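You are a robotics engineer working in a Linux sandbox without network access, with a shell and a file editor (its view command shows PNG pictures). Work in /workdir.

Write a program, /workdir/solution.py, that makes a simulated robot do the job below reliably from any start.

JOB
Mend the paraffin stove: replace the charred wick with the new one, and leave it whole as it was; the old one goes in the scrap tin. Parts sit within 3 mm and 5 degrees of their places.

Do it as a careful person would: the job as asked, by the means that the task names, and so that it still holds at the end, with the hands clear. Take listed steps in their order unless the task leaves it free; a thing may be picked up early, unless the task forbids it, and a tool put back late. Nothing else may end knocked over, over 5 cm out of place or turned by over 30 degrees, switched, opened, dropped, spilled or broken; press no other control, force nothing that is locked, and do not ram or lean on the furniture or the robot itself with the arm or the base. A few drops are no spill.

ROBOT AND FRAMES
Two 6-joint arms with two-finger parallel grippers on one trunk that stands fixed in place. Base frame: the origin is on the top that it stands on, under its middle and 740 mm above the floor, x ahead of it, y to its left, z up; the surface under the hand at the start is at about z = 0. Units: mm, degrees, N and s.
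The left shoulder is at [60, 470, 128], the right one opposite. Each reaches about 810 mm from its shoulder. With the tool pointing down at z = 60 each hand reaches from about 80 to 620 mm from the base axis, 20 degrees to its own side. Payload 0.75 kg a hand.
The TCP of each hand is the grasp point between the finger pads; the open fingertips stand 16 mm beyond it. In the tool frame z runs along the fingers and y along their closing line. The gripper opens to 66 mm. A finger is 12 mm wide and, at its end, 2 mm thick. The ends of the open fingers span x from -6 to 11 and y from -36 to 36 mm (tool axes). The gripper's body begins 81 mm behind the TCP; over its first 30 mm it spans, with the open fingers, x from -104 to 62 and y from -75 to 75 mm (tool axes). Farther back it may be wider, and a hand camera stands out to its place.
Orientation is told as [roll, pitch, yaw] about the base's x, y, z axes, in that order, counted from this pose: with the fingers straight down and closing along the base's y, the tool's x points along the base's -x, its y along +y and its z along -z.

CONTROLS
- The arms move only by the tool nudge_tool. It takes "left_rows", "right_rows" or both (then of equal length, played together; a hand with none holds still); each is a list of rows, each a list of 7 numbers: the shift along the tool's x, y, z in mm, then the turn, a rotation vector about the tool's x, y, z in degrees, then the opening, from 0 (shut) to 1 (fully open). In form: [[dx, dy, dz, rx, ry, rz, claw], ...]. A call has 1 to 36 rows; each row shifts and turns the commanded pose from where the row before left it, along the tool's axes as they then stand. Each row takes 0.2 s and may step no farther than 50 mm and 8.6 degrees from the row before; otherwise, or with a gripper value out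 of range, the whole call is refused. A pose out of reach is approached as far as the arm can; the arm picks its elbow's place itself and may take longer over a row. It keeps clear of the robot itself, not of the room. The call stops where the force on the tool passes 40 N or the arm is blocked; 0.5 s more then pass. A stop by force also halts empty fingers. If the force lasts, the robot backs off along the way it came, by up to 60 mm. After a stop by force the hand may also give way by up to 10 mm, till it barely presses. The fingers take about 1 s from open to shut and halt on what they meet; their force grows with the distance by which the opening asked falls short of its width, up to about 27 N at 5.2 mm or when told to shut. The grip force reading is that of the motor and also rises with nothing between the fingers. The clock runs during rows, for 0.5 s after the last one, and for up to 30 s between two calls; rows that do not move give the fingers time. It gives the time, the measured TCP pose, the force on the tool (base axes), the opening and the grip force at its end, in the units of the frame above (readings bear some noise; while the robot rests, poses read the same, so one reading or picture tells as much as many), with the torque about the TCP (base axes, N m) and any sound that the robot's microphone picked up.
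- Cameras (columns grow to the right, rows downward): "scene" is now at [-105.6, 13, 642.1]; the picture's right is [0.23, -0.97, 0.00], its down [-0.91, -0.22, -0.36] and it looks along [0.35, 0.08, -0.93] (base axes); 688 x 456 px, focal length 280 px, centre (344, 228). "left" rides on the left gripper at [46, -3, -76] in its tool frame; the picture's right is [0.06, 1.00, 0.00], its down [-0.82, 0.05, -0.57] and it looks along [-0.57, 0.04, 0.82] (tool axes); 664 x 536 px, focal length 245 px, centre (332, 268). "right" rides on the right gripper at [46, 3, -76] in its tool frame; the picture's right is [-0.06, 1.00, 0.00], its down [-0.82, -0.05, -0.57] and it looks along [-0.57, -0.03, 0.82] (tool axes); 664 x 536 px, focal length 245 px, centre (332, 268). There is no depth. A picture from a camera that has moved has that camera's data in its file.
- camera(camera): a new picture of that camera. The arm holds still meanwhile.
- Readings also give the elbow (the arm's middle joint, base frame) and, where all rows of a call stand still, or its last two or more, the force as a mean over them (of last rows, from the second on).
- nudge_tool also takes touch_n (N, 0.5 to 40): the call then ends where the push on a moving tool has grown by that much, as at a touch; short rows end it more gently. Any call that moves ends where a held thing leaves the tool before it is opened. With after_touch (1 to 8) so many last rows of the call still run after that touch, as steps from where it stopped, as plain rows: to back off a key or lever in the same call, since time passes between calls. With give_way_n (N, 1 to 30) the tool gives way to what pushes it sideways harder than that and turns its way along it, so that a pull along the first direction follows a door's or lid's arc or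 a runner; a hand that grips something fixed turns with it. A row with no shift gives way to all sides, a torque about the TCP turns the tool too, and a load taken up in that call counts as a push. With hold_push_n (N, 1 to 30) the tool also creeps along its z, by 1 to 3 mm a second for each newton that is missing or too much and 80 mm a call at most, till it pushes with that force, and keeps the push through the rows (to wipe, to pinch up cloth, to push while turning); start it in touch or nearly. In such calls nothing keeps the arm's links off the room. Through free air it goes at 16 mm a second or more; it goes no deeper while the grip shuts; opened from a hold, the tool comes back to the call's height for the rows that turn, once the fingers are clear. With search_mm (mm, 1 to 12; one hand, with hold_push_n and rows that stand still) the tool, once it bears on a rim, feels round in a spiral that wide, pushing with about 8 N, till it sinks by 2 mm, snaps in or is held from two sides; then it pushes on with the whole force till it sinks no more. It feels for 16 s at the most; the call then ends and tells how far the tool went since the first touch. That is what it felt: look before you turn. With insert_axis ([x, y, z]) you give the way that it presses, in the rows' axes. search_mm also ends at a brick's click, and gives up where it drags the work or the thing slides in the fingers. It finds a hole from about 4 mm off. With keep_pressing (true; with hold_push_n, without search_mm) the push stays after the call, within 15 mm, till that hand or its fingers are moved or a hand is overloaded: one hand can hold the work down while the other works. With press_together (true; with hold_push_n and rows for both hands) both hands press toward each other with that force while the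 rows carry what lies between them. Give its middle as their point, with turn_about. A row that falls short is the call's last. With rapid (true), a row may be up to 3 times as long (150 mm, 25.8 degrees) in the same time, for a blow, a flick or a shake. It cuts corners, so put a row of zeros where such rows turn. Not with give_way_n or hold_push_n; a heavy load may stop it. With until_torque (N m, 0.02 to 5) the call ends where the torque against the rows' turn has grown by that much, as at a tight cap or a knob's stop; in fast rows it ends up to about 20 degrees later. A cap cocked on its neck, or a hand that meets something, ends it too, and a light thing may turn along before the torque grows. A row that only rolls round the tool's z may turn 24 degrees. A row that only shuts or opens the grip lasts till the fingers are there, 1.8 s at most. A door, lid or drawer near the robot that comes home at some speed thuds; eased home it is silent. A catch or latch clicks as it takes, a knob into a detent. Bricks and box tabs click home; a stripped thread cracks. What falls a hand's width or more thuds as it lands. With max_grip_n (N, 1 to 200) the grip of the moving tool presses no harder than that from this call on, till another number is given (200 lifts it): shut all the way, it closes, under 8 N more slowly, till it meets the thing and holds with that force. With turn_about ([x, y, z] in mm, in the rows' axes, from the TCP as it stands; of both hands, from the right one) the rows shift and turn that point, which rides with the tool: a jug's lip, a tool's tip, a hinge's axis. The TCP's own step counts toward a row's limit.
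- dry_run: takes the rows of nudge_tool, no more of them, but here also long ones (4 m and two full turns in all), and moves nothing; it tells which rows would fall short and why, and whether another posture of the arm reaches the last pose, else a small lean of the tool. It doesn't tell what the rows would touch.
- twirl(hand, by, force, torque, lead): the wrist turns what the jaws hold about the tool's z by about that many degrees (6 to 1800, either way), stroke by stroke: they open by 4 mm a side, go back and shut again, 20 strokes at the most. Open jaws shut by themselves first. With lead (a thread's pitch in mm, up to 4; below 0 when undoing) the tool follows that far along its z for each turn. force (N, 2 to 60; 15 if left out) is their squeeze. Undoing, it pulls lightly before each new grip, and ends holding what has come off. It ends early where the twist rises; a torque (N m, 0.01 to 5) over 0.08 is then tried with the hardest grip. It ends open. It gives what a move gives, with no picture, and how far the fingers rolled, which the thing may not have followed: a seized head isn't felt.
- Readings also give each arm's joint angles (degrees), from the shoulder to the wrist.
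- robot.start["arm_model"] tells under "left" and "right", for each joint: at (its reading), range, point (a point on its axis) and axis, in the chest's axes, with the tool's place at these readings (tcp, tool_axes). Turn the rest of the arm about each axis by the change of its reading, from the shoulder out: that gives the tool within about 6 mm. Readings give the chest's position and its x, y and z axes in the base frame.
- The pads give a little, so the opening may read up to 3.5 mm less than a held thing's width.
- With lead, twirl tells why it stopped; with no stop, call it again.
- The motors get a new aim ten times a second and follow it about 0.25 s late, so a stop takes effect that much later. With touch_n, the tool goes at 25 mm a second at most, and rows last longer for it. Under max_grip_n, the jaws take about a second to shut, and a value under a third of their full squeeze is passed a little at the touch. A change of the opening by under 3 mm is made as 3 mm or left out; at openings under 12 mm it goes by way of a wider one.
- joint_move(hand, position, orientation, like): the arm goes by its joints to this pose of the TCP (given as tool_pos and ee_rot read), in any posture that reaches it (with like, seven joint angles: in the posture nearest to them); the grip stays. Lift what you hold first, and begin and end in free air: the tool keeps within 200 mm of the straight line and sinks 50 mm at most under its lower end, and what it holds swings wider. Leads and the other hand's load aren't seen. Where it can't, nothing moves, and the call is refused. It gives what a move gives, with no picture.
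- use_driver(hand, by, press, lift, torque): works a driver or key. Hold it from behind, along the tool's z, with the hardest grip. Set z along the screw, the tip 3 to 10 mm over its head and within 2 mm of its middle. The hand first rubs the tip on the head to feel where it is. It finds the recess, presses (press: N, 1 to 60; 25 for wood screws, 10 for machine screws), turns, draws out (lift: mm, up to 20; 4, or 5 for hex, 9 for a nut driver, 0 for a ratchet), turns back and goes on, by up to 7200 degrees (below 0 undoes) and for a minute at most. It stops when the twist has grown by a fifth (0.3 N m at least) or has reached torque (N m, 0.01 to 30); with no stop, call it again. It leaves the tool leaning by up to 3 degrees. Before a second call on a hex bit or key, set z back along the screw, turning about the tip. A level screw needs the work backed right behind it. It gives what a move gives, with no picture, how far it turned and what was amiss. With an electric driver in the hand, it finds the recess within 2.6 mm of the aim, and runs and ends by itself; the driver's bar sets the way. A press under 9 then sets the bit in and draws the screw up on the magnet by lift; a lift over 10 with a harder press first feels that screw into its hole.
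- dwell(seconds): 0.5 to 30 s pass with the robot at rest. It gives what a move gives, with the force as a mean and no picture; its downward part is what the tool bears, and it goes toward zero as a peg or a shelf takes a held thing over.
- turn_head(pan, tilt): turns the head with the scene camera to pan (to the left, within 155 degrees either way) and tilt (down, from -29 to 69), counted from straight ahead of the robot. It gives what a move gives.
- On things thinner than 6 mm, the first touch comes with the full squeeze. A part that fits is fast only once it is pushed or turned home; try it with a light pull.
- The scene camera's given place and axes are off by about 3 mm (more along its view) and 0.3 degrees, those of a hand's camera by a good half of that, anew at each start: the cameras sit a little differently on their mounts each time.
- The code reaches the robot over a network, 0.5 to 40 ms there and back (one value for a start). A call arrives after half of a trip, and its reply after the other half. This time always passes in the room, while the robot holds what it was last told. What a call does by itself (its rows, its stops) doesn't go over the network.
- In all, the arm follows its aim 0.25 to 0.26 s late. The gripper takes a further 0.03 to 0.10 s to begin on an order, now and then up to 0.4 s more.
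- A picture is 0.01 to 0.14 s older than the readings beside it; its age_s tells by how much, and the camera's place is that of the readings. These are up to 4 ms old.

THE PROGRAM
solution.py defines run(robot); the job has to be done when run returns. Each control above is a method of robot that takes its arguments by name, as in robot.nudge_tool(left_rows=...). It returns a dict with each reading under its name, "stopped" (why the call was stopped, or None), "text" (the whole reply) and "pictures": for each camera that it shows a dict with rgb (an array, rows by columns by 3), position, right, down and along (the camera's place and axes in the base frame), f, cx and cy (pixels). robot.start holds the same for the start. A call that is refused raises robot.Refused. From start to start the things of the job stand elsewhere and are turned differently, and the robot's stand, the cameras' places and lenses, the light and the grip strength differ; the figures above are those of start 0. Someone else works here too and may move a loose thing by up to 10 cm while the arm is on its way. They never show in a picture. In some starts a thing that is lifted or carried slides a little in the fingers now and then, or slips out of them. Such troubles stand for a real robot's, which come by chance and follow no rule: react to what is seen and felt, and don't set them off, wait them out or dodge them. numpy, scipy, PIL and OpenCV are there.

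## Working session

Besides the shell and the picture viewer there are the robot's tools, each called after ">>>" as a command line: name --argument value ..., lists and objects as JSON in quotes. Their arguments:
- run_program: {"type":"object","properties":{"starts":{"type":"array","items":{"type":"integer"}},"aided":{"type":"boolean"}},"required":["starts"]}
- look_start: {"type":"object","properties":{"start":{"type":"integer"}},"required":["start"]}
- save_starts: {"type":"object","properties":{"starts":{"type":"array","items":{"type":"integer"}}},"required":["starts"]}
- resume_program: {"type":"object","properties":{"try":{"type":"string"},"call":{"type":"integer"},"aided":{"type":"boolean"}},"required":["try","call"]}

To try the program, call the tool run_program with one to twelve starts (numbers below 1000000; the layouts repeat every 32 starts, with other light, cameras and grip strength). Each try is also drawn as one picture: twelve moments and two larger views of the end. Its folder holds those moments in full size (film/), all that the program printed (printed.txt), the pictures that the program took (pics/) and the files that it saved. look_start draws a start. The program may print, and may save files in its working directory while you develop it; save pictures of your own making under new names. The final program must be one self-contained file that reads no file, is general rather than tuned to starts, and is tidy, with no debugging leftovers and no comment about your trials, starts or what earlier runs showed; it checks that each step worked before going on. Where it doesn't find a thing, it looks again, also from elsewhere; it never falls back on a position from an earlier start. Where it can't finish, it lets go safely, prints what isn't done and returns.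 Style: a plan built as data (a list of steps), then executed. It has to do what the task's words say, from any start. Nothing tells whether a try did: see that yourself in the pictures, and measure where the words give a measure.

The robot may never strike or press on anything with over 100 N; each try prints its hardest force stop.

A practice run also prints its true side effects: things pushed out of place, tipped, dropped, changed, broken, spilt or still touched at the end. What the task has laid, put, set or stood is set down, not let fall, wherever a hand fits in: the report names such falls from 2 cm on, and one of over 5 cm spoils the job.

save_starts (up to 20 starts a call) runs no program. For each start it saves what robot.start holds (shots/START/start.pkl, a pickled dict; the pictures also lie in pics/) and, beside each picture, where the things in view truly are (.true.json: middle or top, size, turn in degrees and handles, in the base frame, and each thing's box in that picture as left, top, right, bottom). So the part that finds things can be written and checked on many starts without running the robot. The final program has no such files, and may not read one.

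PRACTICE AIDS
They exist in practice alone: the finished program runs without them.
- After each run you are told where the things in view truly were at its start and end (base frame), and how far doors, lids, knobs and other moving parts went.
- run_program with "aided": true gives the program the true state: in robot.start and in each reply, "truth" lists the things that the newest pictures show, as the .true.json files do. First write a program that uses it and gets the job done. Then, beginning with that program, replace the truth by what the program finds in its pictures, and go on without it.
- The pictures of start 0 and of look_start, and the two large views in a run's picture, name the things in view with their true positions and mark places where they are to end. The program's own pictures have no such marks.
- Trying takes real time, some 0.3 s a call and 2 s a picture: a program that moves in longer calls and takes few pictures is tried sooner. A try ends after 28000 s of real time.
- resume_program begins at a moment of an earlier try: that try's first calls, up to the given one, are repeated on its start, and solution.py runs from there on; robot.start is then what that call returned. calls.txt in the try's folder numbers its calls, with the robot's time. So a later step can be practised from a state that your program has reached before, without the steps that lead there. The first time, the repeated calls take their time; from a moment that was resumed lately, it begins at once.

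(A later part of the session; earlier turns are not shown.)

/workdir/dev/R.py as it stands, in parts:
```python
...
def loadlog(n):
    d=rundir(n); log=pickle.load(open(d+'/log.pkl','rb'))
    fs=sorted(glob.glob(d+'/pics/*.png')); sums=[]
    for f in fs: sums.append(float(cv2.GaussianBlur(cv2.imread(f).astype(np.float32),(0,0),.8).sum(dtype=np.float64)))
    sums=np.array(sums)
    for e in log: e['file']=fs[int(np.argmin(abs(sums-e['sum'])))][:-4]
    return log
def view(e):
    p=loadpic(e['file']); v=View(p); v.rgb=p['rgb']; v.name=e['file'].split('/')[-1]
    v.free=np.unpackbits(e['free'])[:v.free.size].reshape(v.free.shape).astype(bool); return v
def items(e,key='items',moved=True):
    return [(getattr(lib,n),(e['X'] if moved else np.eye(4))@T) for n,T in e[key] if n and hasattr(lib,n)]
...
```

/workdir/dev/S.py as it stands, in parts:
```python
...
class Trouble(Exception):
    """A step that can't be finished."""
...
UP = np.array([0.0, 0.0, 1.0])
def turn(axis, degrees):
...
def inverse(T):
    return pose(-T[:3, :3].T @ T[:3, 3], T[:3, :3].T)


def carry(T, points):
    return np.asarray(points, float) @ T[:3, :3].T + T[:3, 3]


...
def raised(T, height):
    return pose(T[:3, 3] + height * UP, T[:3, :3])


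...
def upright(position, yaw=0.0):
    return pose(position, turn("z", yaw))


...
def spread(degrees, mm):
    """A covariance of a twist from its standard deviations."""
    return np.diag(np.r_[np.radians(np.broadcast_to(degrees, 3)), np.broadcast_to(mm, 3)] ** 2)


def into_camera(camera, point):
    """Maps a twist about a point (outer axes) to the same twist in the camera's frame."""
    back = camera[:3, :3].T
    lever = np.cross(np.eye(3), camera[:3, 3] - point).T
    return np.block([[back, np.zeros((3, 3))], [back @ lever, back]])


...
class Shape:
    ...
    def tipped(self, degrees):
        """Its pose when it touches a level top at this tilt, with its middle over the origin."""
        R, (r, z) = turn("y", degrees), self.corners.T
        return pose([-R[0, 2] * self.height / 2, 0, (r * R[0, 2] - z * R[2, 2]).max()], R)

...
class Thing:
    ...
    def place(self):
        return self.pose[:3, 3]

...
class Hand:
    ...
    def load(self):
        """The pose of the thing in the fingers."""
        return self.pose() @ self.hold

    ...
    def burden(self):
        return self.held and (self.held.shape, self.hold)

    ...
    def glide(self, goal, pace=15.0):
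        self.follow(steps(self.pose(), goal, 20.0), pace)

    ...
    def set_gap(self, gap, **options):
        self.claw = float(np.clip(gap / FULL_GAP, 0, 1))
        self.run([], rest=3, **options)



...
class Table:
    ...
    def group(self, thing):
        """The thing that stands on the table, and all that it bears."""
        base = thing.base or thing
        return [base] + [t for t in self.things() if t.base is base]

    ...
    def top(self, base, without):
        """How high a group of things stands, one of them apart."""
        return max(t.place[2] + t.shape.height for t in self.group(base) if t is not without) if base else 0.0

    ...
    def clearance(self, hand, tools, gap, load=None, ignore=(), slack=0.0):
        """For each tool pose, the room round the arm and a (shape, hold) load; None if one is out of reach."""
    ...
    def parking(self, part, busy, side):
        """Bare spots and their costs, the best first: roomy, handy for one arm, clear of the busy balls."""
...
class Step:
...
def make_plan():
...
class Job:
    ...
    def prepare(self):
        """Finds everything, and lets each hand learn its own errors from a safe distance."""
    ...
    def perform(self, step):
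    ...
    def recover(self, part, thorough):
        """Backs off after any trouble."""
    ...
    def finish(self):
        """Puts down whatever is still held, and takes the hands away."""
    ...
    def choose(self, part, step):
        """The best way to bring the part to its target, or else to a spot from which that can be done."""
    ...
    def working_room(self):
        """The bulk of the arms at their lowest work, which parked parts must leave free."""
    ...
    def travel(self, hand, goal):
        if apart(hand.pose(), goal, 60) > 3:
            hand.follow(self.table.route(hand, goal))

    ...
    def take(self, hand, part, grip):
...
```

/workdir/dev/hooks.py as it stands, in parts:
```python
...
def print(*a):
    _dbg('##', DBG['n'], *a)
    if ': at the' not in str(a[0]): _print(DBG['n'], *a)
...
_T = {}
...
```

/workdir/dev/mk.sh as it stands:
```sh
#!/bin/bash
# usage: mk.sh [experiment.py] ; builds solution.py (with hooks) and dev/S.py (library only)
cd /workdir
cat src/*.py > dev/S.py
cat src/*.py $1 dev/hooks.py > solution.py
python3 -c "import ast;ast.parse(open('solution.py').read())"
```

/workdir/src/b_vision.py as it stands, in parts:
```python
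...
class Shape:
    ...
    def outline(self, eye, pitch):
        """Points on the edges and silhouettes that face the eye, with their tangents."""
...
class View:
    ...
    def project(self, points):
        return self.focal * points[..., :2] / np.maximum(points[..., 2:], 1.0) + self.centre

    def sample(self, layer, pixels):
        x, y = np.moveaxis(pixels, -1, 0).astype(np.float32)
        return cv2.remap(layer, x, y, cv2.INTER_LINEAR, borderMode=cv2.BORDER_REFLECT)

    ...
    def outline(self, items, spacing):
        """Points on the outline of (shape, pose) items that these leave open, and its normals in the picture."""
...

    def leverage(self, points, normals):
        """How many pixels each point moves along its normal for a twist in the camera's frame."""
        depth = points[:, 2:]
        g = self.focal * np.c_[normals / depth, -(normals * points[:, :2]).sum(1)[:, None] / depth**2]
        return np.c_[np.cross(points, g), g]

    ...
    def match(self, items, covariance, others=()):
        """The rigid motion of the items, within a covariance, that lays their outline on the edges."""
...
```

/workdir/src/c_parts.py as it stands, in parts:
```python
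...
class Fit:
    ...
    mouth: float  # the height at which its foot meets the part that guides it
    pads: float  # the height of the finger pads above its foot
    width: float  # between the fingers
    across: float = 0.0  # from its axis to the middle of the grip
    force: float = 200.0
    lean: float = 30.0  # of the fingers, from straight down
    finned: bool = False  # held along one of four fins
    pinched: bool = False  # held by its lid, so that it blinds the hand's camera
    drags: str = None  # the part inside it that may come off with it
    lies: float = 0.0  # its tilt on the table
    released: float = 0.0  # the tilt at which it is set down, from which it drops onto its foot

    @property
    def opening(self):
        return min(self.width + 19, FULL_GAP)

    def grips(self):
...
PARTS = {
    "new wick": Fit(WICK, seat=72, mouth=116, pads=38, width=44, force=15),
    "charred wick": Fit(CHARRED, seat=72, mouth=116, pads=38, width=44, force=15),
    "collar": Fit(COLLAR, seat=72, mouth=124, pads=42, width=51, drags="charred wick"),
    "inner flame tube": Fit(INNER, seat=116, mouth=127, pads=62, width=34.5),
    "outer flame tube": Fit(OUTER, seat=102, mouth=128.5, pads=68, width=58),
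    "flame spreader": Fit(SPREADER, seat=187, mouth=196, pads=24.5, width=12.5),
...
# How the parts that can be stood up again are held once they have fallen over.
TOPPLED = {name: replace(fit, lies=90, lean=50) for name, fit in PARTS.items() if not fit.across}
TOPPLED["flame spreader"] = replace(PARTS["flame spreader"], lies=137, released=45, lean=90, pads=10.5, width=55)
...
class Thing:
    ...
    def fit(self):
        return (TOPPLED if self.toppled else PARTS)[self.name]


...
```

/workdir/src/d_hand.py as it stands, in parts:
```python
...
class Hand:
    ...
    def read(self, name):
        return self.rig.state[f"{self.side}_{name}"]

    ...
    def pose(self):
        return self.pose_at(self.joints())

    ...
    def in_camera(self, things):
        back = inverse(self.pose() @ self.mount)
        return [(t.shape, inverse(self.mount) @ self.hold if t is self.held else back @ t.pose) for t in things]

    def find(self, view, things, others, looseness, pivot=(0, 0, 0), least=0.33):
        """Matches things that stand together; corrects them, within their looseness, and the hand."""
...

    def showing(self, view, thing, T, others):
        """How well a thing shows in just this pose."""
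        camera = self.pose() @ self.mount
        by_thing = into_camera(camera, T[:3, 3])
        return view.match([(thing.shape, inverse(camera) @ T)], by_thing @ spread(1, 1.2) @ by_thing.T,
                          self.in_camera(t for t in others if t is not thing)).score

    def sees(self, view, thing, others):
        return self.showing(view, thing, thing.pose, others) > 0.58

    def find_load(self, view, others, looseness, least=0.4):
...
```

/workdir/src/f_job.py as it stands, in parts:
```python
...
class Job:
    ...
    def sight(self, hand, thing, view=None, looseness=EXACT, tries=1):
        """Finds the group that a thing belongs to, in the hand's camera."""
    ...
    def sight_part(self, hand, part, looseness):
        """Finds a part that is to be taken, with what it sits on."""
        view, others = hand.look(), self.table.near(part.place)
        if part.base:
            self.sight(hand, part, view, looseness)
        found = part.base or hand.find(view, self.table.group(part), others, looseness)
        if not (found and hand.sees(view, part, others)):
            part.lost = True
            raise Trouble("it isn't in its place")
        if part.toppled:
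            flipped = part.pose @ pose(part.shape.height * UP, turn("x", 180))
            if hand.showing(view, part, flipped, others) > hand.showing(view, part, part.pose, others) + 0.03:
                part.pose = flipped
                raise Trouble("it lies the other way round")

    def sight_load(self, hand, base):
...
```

```bash
cd /workdir && python3 - <<'EOF'
import re
def sub(path, old, new):
    s = open(path).read()
    assert s.count(old) == 1, (path, old, s.count(old))
    open(path, 'w').write(s.replace(old, new))

sub('src/b_vision.py', '''    def leverage(self, points, normals):''', '''    def speckle(self, tube, T):
        """How much the brightness varies along the side of a tube, near its top."""
        eye = inverse(T)[:3, 3]
        a, z = np.meshgrid(math.atan2(eye[1], eye[0]) + np.linspace(-0.7, 0.7, 40), tube.height - np.arange(6, 19, 0.5))
        points = carry(T, np.stack([tube.radius * np.cos(a), tube.radius * np.sin(a), z], -1))
        return np.log(self.sample(self.image, self.project(points)).mean(2) + 10).std(0).mean()

    def leverage(self, points, normals):''')

sub('src/d_hand.py', '''    def showing(self, view, thing, T, others):
        """How well a thing shows in just this pose."""
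        camera = self.pose() @ self.mount
        by_thing = into_camera(camera, T[:3, 3])
        return view.match([(thing.shape, inverse(camera) @ T)], by_thing @ spread(1, 1.2) @ by_thing.T,
                          self.in_camera(t for t in others if t is not thing)).score

    def sees(self, view, thing, others):
        return self.showing(view, thing, thing.pose, others) > 0.58
''', '''    def showing(self, view, thing, T, others, looseness):
        """How well a thing shows near this pose, and its pose in the camera's frame."""
        camera = self.pose() @ self.mount
        by_thing = into_camera(camera, T[:3, 3])
        found = view.match([(thing.shape, inverse(camera) @ T)], by_thing @ looseness @ by_thing.T,
                           self.in_camera(t for t in others if t is not thing))
        return found.score, found.motion @ inverse(camera) @ T

    def sees(self, view, thing, others):
        return self.showing(view, thing, thing.pose, others, spread(1, 1.2))[0] > 0.58

    def likeness(self, view, part, T, others):
        """What speaks for a part's lying this way round: the holes near its top, or else its outline."""
        score, seen = self.showing(view, part, T, others, spread((2, 2, 10), (6, 6, 3)))
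        return view.speckle(part.shape, seen) if part.fit.holed else score
''')

sub('src/f_job.py', '''        if part.base:
            self.sight(hand, part, view, looseness)
        found = part.base or hand.find(view, self.table.group(part), others, looseness)
        if not (found and hand.sees(view, part, others)):
            part.lost = True
            raise Trouble("it isn't in its place")
        if part.toppled:
            flipped = part.pose @ pose(part.shape.height * UP, turn("x", 180))
            if hand.showing(view, part, flipped, others) > hand.showing(view, part, part.pose, others) + 0.03:
                part.pose = flipped
                raise Trouble("it lies the other way round")
''', '''        if part.fit.lies == 90:
            flipped = part.pose @ pose(part.shape.height * UP, turn("x", 180))
            if hand.likeness(view, part, flipped, others) > 1.04 * hand.likeness(view, part, part.pose, others):
                part.pose = flipped
                raise Trouble("it lies the other way round")
        if part.base:
            self.sight(hand, part, view, looseness)
        found = part.base or hand.find(view, self.table.group(part), others, looseness)
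        if not (found and hand.sees(view, part, others)):
            part.lost = True
            raise Trouble("it isn't in its place")
''')
sub('src/c_parts.py', '''    drags: str = None''', '''    holed: bool = False  # with holes near its top, and none near its foot
    drags: str = None''')
sub('src/c_parts.py', 'pads=62, width=34.5)', 'pads=62, width=34.5, holed=True)')
sub('src/c_parts.py', 'pads=68, width=58)', 'pads=68, width=58, holed=True)')
sub('src/c_parts.py', 'if not fit.across}', 'if not fit.finned}')
EOF
bash dev/mk.sh dev/x0.py; cd dev; cat > t23.py <<'EOF'
from R import *
log=loadlog('031_start4')
for i in (130,134,144,154,164,168,296,300,338,342):
    e=log[i]; v=view(e); (s,T),=items(e)
    print(i, round(v.speckle(s,T),3), round(v.speckle(s,T@pose(s.height*UP,turn('x',180))),3))
EOF
python3 t23.py; cat t21.py t22.py
```

```text
130 0.009 0.049
134 0.012 0.04
144 0.117 0.007
154 0.011 0.058
164 0.132 0.014
168 0.133 0.011
296 0.111 0.016
300 0.111 0.016
338 0.118 0.015
342 0.121 0.014
"""which toppled poses can be righted?"""
from R import *
import time
class Rb:
    class Refused(Exception): pass
    def __init__(s,st): s.start=st
    def turn_head(s,**k): return s.start
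    def camera(s,camera): return s.start
rng=np.random.default_rng(int(sys.argv[1]))
for n in sys.argv[2:]:
    st=pickle.load(open(f'/workdir/shots/{n}/start.pkl','rb')); j=Job(Rb(st)); j.table.find_all(); t=j.table
    for h in j.hands.values():
        place=HOME*[1,SIDES[h.side],1]; T=pose(place,tool_axes(bearing(h.side,place),25)); h.reading=lambda T=T:T
    t.parts['drum'].lost=t.parts['pan support'].lost=True
    for name in ('flame spreader','inner flame tube','outer flame tube','new wick'):
        p=t.parts[name]; keep=p.pose,p.base; res=[]
        for k in range(8):
            while True:
                q=np.r_[rng.uniform(130,480),rng.uniform(-300,130),0]
                if all(o.shape.distance(carry(inverse(o.pose),q[None]+5*UP))[0]>50 for o in t.things() if o is not p): break
            yaw=rng.uniform(0,360); p.base=None; p.pose=upright(q,yaw)@p.shape.tipped(TOPPLED[name].lies); t0=time.time()
            try:
                m=j.choose(p,Step(name,'stove','right'))
                h=m.hand; s=f"{h.side[0]}{m.cost:.0f} L{180-tilt(m.grip):.0f}{'f' if m.grip[1,1]<0 else ''}"
                rd=h.reading; T=raised(p.pose@m.grip,50); h.reading=lambda:T; h.held,h.hold=p,inverse(m.grip)
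                try: t.route(h,raised(m.goal,30)@m.grip)
                except Trouble: s+=' NOWAY'
                h.reading=rd; h.held=None
                try: t.route(h,raised(p.pose@m.grip,60))
                except Trouble: s+=' NOAPP'
                res.append(s+f' {time.time()-t0:.0f}s')
            except Trouble: res.append(f'NONE{q[:2].round()}/{yaw:.0f} {time.time()-t0:.0f}s')
        p.pose,p.base=keep; print(n,name,' | '.join(res),flush=True)
from R import *
class Rb:
    class Refused(Exception): pass
    def __init__(s,st): s.start=st
    def turn_head(s,**k): return s.start
    def camera(s,camera): return s.start
st=pickle.load(open(f'/workdir/shots/0/start.pkl','rb')); j=Job(Rb(st)); j.table.find_all(); t=j.table
for h in j.hands.values():
    place=HOME*[1,SIDES[h.side],1]; T=pose(place,tool_axes(bearing(h.side,place),25)); h.reading=lambda T=T:T
for x in t.things(): x.lost=True
h=j.hands['right']
for name in sys.argv[1:]:
  p=t.parts[name]; p.base=None
  for dist in (330,440,550):
    q=shoulder('right')*[1,1,0]+turn('z',45)@[dist,0,0]; row=[]
    for rel in range(0,360,30):
        p.pose=upright(q,45+rel)@p.shape.tipped(TOPPLED[name].lies)
        m=j.best_move(h,p,None,pose(shoulder('right')*[1,1,0]+turn('z',45)@[470,0,0]))
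        row.append(f"{rel}:{m.cost:.0f}/{180-tilt(m.grip):.0f}{'f' if m.grip[1,1]<0 else ''}" if m else f'{rel}:-')
    print(name[:7],dist,*row,flush=True)
```

```bash
cd /workdir && python3 - <<'EOF'
def sub(path, old, new):
    s = open(path).read()
    assert s.count(old) == 1, (path, old, s.count(old))
    open(path, 'w').write(s.replace(old, new))
sub('src/c_parts.py', '''TOPPLED = {name: replace(fit, lies=90, lean=50) for name, fit in PARTS.items() if not fit.finned}
''', '''TOPPLED = {name: replace(fit, lies=90, lean=fit.lean if fit.pinched else 50)
           for name, fit in PARTS.items() if not fit.finned}
''')
EOF
bash dev/mk.sh dev/x0.py; cd dev; time python3 t22.py drum "flame spreader" collar
```

```text
drum 330 0:7/60 30:6/50 60:5/45 90:4/35f 120:4/35f 150:5/35f 180:10/70f 210:5/35f 240:4/35f 270:4/35f 300:5/45 330:6/50
drum 440 0:13/75 30:10/70 60:7/50 90:4/35f 120:4/35f 150:5/35f 180:9/70f 210:5/35f 240:4/35f 270:4/35f 300:7/50 330:10/70
drum 550 0:- 30:- 60:18/100 90:5/35f 120:4/35f 150:4/35f 180:8/65f 210:4/35f 240:4/35f 270:5/35f 300:18/100 330:-
flame s 330 0:- 30:- 60:- 90:- 120:- 150:- 180:- 210:- 240:- 270:- 300:- 330:-
flame s 440 0:- 30:- 60:- 90:- 120:- 150:- 180:- 210:- 240:- 270:- 300:- 330:-
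flame s 550 0:- 30:- 60:- 90:- 120:- 150:- 180:- 210:- 240:- 270:- 300:- 330:-
collar 330 0:3/50 30:4/50 60:4/50 90:4/50 120:5/50 150:5/50 180:- 210:5/50 240:5/50 270:4/50 300:4/50 330:4/50
collar 440 0:7/60 30:6/60 60:4/50 90:4/50 120:5/50 150:5/50 180:- 210:5/50 240:5/50 270:4/50 300:4/50 330:6/60
collar 550 0:- 30:- 60:- 90:5/55 120:5/50 150:5/45f 180:- 210:5/45f 240:5/50 270:5/55 300:- 330:-
real	0m25.692s
user	0m25.267s
sys	0m0.224s
```

```bash
cd /workdir && cat > dev/x5.py <<'EOF'

# ---- experiment: tip parts over on purpose and let the program right them
CYCLES = {'drum': 2, 'flame spreader': 4, 'outer flame tube': 1, 'collar': 2}
def _topple(job, name, side, rng):
    part = job.table.parts[name]; step = Step(name, 'table', side)
    for k in range(3):
        try:
            job.perform(step)
            move = job.choose(part, step); hand = move.hand; job.take(hand, part, move.grip); break
        except Trouble as t:
            print('harness take:', t); job.recover(part, False)
    spots = [s for _, s in zip(range(5), (s for c, s in job.table.parking(part, job.working_room(), side)))]
    for k in range(6000):
        ang = 140 - k / 200 if name == 'flame spreader' else 70 if name == 'drum' else 80
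        G = raised(upright(spots[rng.integers(len(spots))], rng.uniform(0, 360)) @ part.shape.tipped(ang) @ upright((0, 0, 0), rng.uniform(0, 360)), rng.uniform(10, 25 + k / 100)) @ inverse(hand.hold)
        room = job.table.clearance(hand, [G, raised(G, 50)], 66, hand.burden(), slack=8)
        if room is None or room.min() < 12: continue
        try: job.travel(hand, raised(G, 50)); hand.glide(G); break
        except Trouble as t: print('harness', t)
    hand.set_gap(66 if name != 'drum' else 45); hand.run([], rest=8)
    if name == 'drum': G = G @ pose((0, 0, -50)); hand.glide(G); hand.set_gap(66)
    hand.glide(raised(G, 50))
    print('harness: dropped', name, round(ang), hand.load()[:3, 3].round())
    job.recover(part, False)
    job.perform(step)
    print('harness: stands', name, part.place.round(), 'true', _T.get({'collar': 'wick collar', 'drum': 'stove drum'}.get(name, name)))
def run(robot):
    job, plan = Job(robot), make_plan()
    rng = np.random.default_rng(int(abs(robot.start['left_tool_pos'][0]) * 10))
    try:
        job.prepare()
        for step in plan[:6]:
            job.perform(step)
            for _ in range(CYCLES.get(step.part, 0)):
                try: _topple(job, step.part, step.side, rng)
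                except Trouble as t:
                    print('harness: FAILED', t); job.finish(); break
    except Trouble as trouble:
        print(f"stopped: {trouble}")
    job.finish()
EOF
bash dev/mk.sh dev/x5.py
```

```text
(no output)
```

>>> run_program --starts '[4,9]' --aided true

```text
start 4: the program ran to its end; ended at 1439 s after 748 calls; force stops 0; side effects: stove drum is still touched; picture: runs/032_start4/film.png
truly, at the start (base frame, mm): new wick middle [163.0, 335.0, 26.0], turned -128.0 degrees; flame spreader middle [170.0, 100.0, 204.0], turned -90.0 degrees; stove drum middle [170.0, 100.0, 158.0], turned -90.0 degrees; pan support middle [170.0, 100.0, 249.0], turned -90.0 degrees; stove scrap top [161.0, -265.0, 4.0], turned -73.0 degrees; leaflet middle [451.0, 387.0, 133.0], turned -72.0 degrees; scrap tin middle [161.0, -265.0, 15.0], turned -73.0 degrees
truly, at the end (base frame, mm): new wick middle [163.0, 335.0, 26.0], turned -128.0 degrees; wick collar middle [449.0, -333.0, 30.0], turned 121.0 degrees; inner flame tube middle [48.0, -117.0, 40.0], turned -74.0 degrees; outer flame tube middle [400.0, -226.0, 43.0], turned -5.0 degrees; flame spreader middle [172.0, -111.0, 17.0], turned -96.0 degrees; stove drum middle [223.0, 496.0, 49.0], turned -160.0 degrees; pan support middle [368.0, -72.0, 17.0], turned -74.0 degrees; charred wick middle [170.0, 96.0, 98.0], turned -89.0 degrees; stove scrap top [161.0, -265.0, 4.0], turned -73.0 degrees; leaflet middle [457.0, 389.0, 133.0], turned -74.0 degrees; scrap tin middle [161.0, -265.0, 15.0], turned -73.0 degrees
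129 harness: dropped drum 70 [558. 119. 124.]
131 the drum has slipped out
135    !! call 135 heard: thud
139 drum: it lies the other way round
146 drum: it lies the other way round
153 drum: it lies the other way round
160 drum: it lies the other way round
167 drum: it lies the other way round
174 drum: it lies the other way round
181 drum: it lies the other way round
188 drum: it lies the other way round
195 drum: it lies the other way round
202 drum: it lies the other way round
202 harness: FAILED the drum doesn't get to the table
262 harness: dropped flame spreader 110 [ 167. -120.  100.]
264 the flame spreader has slipped out
269 harness: stands flame spreader [ 157. -109.   -0.] true (154, -108, 17, -100, 0)
292 harness: dropped flame spreader 110 [ 147. -132.   79.]
294 the flame spreader has slipped out
299 harness: stands flame spreader [ 155. -111.   -0.] true (155, -109, 17, -100, 0)
316 harness: dropped flame spreader 110 [179. -78.  94.]
318 the flame spreader has slipped out
326 harness: stands flame spreader [ 159. -113.    0.] true (162, -111, 17, -98, 0)
344 harness: dropped flame spreader 110 [ 142. -124.   73.]
346 the flame spreader has slipped out
352 harness: stands flame spreader [ 170. -113.    0.] true (172, -111, 17, -96, 0)
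416 harness: dropped outer flame tube 80 [ 408. -214.  101.]
418 the outer flame tube has slipped out
467 harness: stands outer flame tube [ 401. -230.    0.] true (400, -226, 43, -5, 0)
548 collar: the charred wick comes along with it
601 collar: the charred wick comes along with it
673 harness: dropped collar 80 [ 482. -323.   99.]
675 the collar has slipped out
683 collar: it lies the other way round
690 collar: it lies the other way round
697 collar: it lies the other way round
704 collar: it lies the other way round
711 collar: it lies the other way round
718 collar: it lies the other way round
725 collar: it lies the other way round
732 collar: it isn't in its place
740 collar: it lies the other way round
747 collar: it isn't in its place
747 harness: FAILED the collar doesn't get to the table

start 9: the program ran to its end; ended at 1253 s after 650 calls; force stops 11, the hardest at 69 N; side effects: stove collar on the floor; picture: runs/032_start9/film.png
truly, at the start (base frame, mm): new wick middle [205.0, 190.0, 26.0], turned 94.0 degrees; flame spreader middle [170.0, 50.0, 204.0], turned -90.0 degrees; stove drum middle [170.0, 50.0, 158.0], turned -90.0 degrees; pan support middle [170.0, 50.0, 249.0], turned -90.0 degrees; stove scrap top [60.0, -248.0, 4.0], turned -126.0 degrees; leaflet middle [459.0, 354.0, 133.0], turned -76.0 degrees
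truly, at the end (base frame, mm): new wick middle [205.0, 190.0, 26.0], turned 94.0 degrees; inner flame tube middle [179.0, -155.0, 40.0], turned -77.0 degrees; outer flame tube middle [450.0, -309.0, 43.0], turned -48.0 degrees; flame spreader middle [286.0, -125.0, 17.0], turned -78.0 degrees; stove drum middle [299.0, 672.0, 49.0], turned -10.0 degrees; pan support middle [459.0, -158.0, 17.0], turned -90.0 degrees; charred wick middle [170.0, 50.0, 98.0], turned -91.0 degrees; stove scrap top [60.0, -248.0, 4.0], turned -126.0 degrees; leaflet middle [459.0, 354.0, 133.0], turned -76.0 degrees; scrap tin middle [60.0, -248.0, 15.0], turned -126.0 degrees
he hardest at 69 N
576    !! call 576 stops so far: 11, the hardest at 69 N
578    !! call 578 stops so far: 11, the hardest at 69 N
578 collar: it is nowhere to be seen
579    !! call 579 stops so far: 11, the hardest at 69 N
582    !! call 582 stops so far: 11, the hardest at 69 N
584    !! call 584 stops so far: 11, the hardest at 69 N
586    !! call 586 stops so far: 11, the hardest at 69 N
588    !! call 588 stops so far: 11, the hardest at 69 N
590    !! call 590 stops so far: 11, the hardest at 69 N
590 collar: it is nowhere to be seen
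591    !! call 591 stops so far: 11, the hardest at 69 N
594    !! call 594 stops so far: 11, the hardest at 69 N
596    !! call 596 stops so far: 11, the hardest at 69 N
598    !! call 598 stops so far: 11, the hardest at 69 N
600    !! call 600 stops so far: 11, the hardest at 69 N
602    !! call 602 stops so far: 11, the hardest at 69 N
602 collar: it is nowhere to be seen
603    !! call 603 stops so far: 11, the hardest at 69 N
606    !! call 606 stops so far: 11, the hardest at 69 N
608    !! call 608 stops so far: 11, the hardest at 69 N
610    !! call 610 stops so far: 11, the hardest at 69 N
612    !! call 612 stops so far: 11, the hardest at 69 N
614    !! call 614 stops so far: 11, the hardest at 69 N
614 collar: it is nowhere to be seen
615    !! call 615 stops so far: 11, the hardest at 69 N
618    !! call 618 stops so far: 11, the hardest at 69 N
620    !! call 620 stops so far: 11, the hardest at 69 N
622    !! call 622 stops so far: 11, the hardest at 69 N
624    !! call 624 stops so far: 11, the hardest at 69 N
626    !! call 626 stops so far: 11, the hardest at 69 N
626 collar: it is nowhere to be seen
627    !! call 627 stops so far: 11, the hardest at 69 N
630    !! call 630 stops so far: 11, the hardest at 69 N
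632    !! call 632 stops so far: 11, the hardest at 69 N
634    !! call 634 stops so far: 11, the hardest at 69 N
636    !! call 636 stops so far: 11, the hardest at 69 N
638    !! call 638 stops so far: 11, the hardest at 69 N
638 collar: it is nowhere to be seen
639    !! call 639 stops so far: 11, the hardest at 69 N
642    !! call 642 stops so far: 11, the hardest at 69 N
644    !! call 644 stops so far: 11, the hardest at 69 N
646    !! call 646 stops so far: 11, the hardest at 69 N
648    !! call 648 stops so far: 11, the hardest at 69 N
650    !! call 650 stops so far: 11, the hardest at 69 N
650 collar: it is nowhere to be seen
650 harness: FAILED the collar doesn't get to the table
```

```bash
cd /workdir && grep -v "stops so far" runs/032_start9/printed.txt | cut -c1-200 | head -70; grep -n "harness: dropped drum" runs/032_start4/debug.txt; awk '/harness: dropped drum/{f=1} f{print; n++} n>48{exit}' runs/032_start4/debug.txt | cut -c1-170
```

```text
113 harness the left hand has no free way
121 harness: dropped drum 70 [324. 664. 126.]
123 the drum has slipped out
130 harness: stands drum [274. 559.   0.] true (271, 562, 86, 156, 0)
158 harness: dropped drum 70 [331. 708. 151.]
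160 the drum has slipped out
167    !! call 167 stopped: stopped in row 20 (left hand): the force on the tool passed its limit at 57 N (the readings are from after the stop); the commanded pose is now the measured one
167 drum: the left hand was stopped: stopped in row 20 (left hand): the force on the tool passed its limit at 57 N (the readings are from after the stop); the commanded pose is now the measured one
173    !! call 173 stopped: stopped in row 20 (left hand): the force on the tool passed its limit at 41 N (the readings are from after the stop); the commanded pose is now the measured one
173 drum: the left hand was stopped: stopped in row 20 (left hand): the force on the tool passed its limit at 41 N (the readings are from after the stop); the commanded pose is now the measured one
179    !! call 179 stopped: stopped in row 20 (left hand): the force on the tool passed its limit at 61 N (the readings are from after the stop); the commanded pose is now the measured one
179 drum: the left hand was stopped: stopped in row 20 (left hand): the force on the tool passed its limit at 61 N (the readings are from after the stop); the commanded pose is now the measured one
185    !! call 185 stopped: stopped in row 20 (left hand): the force on the tool passed its limit at 69 N (the readings are from after the stop); the commanded pose is now the measured one
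185 drum: the left hand was stopped: stopped in row 20 (left hand): the force on the tool passed its limit at 69 N (the readings are from after the stop); the commanded pose is now the measured one
191    !! call 191 stopped: stopped in row 20 (left hand): the force on the tool passed its limit at 48 N (the readings are from after the stop); the commanded pose is now the measured one
191 drum: the left hand was stopped: stopped in row 20 (left hand): the force on the tool passed its limit at 48 N (the readings are from after the stop); the commanded pose is now the measured one
197    !! call 197 stopped: stopped in row 20 (left hand): the force on the tool passed its limit at 42 N (the readings are from after the stop); the commanded pose is now the measured one
197 drum: the left hand was stopped: stopped in row 20 (left hand): the force on the tool passed its limit at 42 N (the readings are from after the stop); the commanded pose is now the measured one
203    !! call 203 stopped: stopped in row 20 (left hand): the force on the tool passed its limit at 40 N (the readings are from after the stop); the commanded pose is now the measured one
203 drum: the left hand was stopped: stopped in row 20 (left hand): the force on the tool passed its limit at 40 N (the readings are from after the stop); the commanded pose is now the measured one
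209    !! call 209 stopped: stopped in row 20 (left hand): the force on the tool passed its limit at 55 N (the readings are from after the stop); the commanded pose is now the measured one
209 drum: the left hand was stopped: stopped in row 20 (left hand): the force on the tool passed its limit at 55 N (the readings are from after the stop); the commanded pose is now the measured one
215    !! call 215 stopped: stopped in row 20 (left hand): the force on the tool passed its limit at 54 N (the readings are from after the stop); the commanded pose is now the measured one
215 drum: the left hand was stopped: stopped in row 20 (left hand): the force on the tool passed its limit at 54 N (the readings are from after the stop); the commanded pose is now the measured one
221    !! call 221 stopped: stopped in row 20 (left hand): the force on the tool passed its limit at 40 N (the readings are from after the stop); the commanded pose is now the measured one
221 drum: the left hand was stopped: stopped in row 20 (left hand): the force on the tool passed its limit at 40 N (the readings are from after the stop); the commanded pose is now the measured one
221 harness: FAILED the drum doesn't get to the table
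274    !! call 274 stopped: stopped in row 29 (right hand): the force on the tool passed its limit at 42 N (the readings are from after the stop); the commanded pose is now the measured one
274 harness: FAILED the right hand was stopped: stopped in row 29 (right hand): the force on the tool passed its limit at 42 N (the readings are from after the stop); the commanded pose is now the mea
276 the flame spreader has slipped out
351 harness: dropped outer flame tube 80 [ 409. -299.  100.]
353 the outer flame tube has slipped out
396 harness: stands outer flame tube [ 452. -311.   -0.] true (450, -309, 43, -48, 0)
495 harness: dropped collar 80 [ 448. -420.   94.]
497 the collar has slipped out
536    !! call 536 stopped: stopped in row 25 (right hand): the held thing left the tool; the commanded pose is now the measured one
536 collar: the right hand was stopped: stopped in row 25 (right hand): the held thing left the tool; the commanded pose is now the measured one
537    !! call 537 heard: thud, thud
538 the collar has slipped out
554 collar: it is nowhere to be seen
566 collar: it is nowhere to be seen
578 collar: it is nowhere to be seen
590 collar: it is nowhere to be seen
602 collar: it is nowhere to be seen
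614 collar: it is nowhere to be seen
626 collar: it is nowhere to be seen
638 collar: it is nowhere to be seen
650 collar: it is nowhere to be seen
650 harness: FAILED the collar doesn't get to the table
117:## 129 harness: dropped drum 70 [558. 119. 124.]
## 129 harness: dropped drum 70 [558. 119. 124.]
   129-130 l relax  pad [444.4  39.2 213. ] lag [ 0.1 -0.2  0.4] F [ 2. -3. -2.] gap 65.9 load [558.  118.4 123.2] tilt [-45.2 -29.3] yaw 6
## 131 the drum has slipped out
   131-132 l set_gap  pad [444.4  39.3 212.7] lag [ 0.1 -0.1  0.1] F [ 2. -4. -2.] gap 43.5
        T stove drum (451, 30, 109, -81, 31)
        m52 (133, 'left') DRU sc 0.03 seen 0.52 sur 0.0 rot 0.1 d [ 0.55 -0.31  0.42]
   133-134 l set_gap  pad [444.6  39.4 212. ] lag [ 0.1 -0.1  0.1] F [ 2. -3. -1.] gap 43.5
## 135    !! call 135 heard: thud
   134-135 l travel  pad [249.  422.4 336. ] lag [-2.   2.7 -3.5] F [ 1. -0. -6.] gap 43.0
        T stove drum (225, 497, 49, -160, 90)
        T leaflet (457, 389, 133, -74, 0)
        m53 (136, 'scene') TAN+OUT+COL sc 0.74 seen 0.87 sur 0.4 rot 0.1 d [-0.05  1.07  1.79]
        m54 (136, 'scene') LEA sc 0.87 seen 0.91 sur 2.7 rot 1.4 d [-1.35 -3.74  1.96]
        m55 (136, 'scene') TIN sc 0.73 seen 1.00 sur 0.1 rot 0.4 d [ 0.1  -0.09 -0.  ]
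        m56 (136, 'scene') WIC sc 0.69 seen 1.00 sur 0.0 rot 0.0 d [ 0.01  0.12 -0.1 ]
        m57 (136, 'scene') SUP sc 0.70 seen 1.00 sur 2.3 rot 0.5 d [-1.49  4.82  1.27]
        T stove drum (224, 497, 49, -160, 90)
        m58 (137, 'scene') DRU sc 0.08 seen 1.00 sur 0.3 rot 0.0 d [ 1.47 -0.95 -0.01]
== 137 drum->table left cost 7.3 lean 45 az 68 -7 from [256. 413.  49.] goal [ 100. -110.    0.] yaw -90
   137-138 l travel  pad [167.2 548.1 136.3] lag [ 1.4 -4.5  2.7] F [0. 2. 4.] gap 43.0
        m59 (139, 'left') DRU sc 0.91 seen 0.72 sur 1.4 rot 0.9 d [-3.12  3.87 -2.91]
        m60 (139, 'left') DRU sc 0.79 seen 0.64 sur 2.9 rot 0.8 d [-4.85  3.4  -4.8 ]
## 139 drum: it lies the other way round
   139-140 l relax  pad [168.7 545.9 138.4] lag [ 1.4 -2.2  2. ] F [ 3.  7. -1.] gap 43.0
   141-142 l set_gap  pad [168.9 545.7 138.4] lag [ 1.6 -2.4  2. ] F [ 2.  7. -2.] gap 43.0
   142-143 l travel  pad [249.1 418.9 337.5] lag [-1.7 -0.8 -2. ] F [-4.  2. -7.] gap 43.0
        m61 (144, 'scene') TAN+OUT+COL sc 0.74 seen 0.87 sur 0.4 rot 0.1 d [-0.1   0.97  1.92]
        m62 (144, 'scene') LEA sc 0.88 seen 0.91 sur 2.8 rot 1.5 d [-1.39 -3.88  2.09]
        m63 (144, 'scene') TIN sc 0.72 seen 1.00 sur 0.1 rot 0.5 d [ 0.09 -0.21  0.08]
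        m64 (144, 'scene') WIC sc 0.69 seen 1.00 sur 0.0 rot 0.0 d [ 0.02  0.07 -0.1 ]
        m65 (144, 'scene') SUP sc 0.70 seen 1.00 sur 2.2 rot 0.5 d [-1.58  4.76  1.26]
== 144 drum->table left cost 13.0 lean 45 az 120 -76 from [196. 575.  49.] goal [-20. 120.   0.] yaw 0
   144-145 l travel  pad [288.2 435.7 135.7] lag [2.2 0.5 2.3] F [-6.  5. -1.] gap 43.0
        m66 (146, 'left') DRU sc 0.70 seen 0.72 sur 1.0 rot 0.9 d [ 3.63 -1.48  2.79]
        m67 (146, 'left') DRU sc 0.54 seen 0.71 sur 1.6 rot 1.1 d [ 6.34 -1.33  1.61]
## 146 drum: it lies the other way round
   146-147 l relax  pad [289.5 436.7 136.4] lag [1.3 0.9 0.7] F [-2.  2. -2.] gap 43.0
   148-149 l set_gap  pad [289.6 436.6 136.5] lag [1.4 0.9 0.8] F [-2.  1. -4.] gap 43.0
   149-150 l travel  pad [253.6 419.  339. ] lag [ 2.6 -0.7 -0.4] F [-3.  0. -8.] gap 43.0
        m68 (151, 'scene') TAN+OUT+COL sc 0.74 seen 0.87 sur 0.4 rot 0.1 d [-0.07  0.99  1.88]
        m69 (151, 'scene') LEA sc 0.88 seen 0.91 sur 2.9 rot 1.5 d [-1.39 -3.89  2.14]
        m70 (151, 'scene') TIN sc 0.73 seen 1.00 sur 0.1 rot 0.5 d [ 0.06 -0.18  0.02]
        m71 (151, 'scene') WIC sc 0.71 seen 1.00 sur 0.0 rot 0.0 d [ 0.   -0.06 -0.04]
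        m72 (151, 'scene') SUP sc 0.70 seen 1.00 sur 2.2 rot 0.5 d [-1.49  4.8   1.3 ]
== 151 drum->table left cost 7.3 lean 45 az 68 -7 from [256. 413.  49.] goal [ 100. -110.    0.] yaw -90
   151-152 l travel  pad [167.1 551.  135.2] lag [ 1.4 -1.6  1.7] F [-0.  2.  5.] gap 43.0
        m73 (153, 'left') DRU sc 0.91 seen 0.72 sur 1.1 rot 0.9 d [-3.17  3.62 -2.38]
        m74 (153, 'left') DRU sc 0.82 seen 0.64 sur 2.6 rot 0.8 d [-4.56  3.04 -4.51]
## 153 drum: it lies the other way round
```

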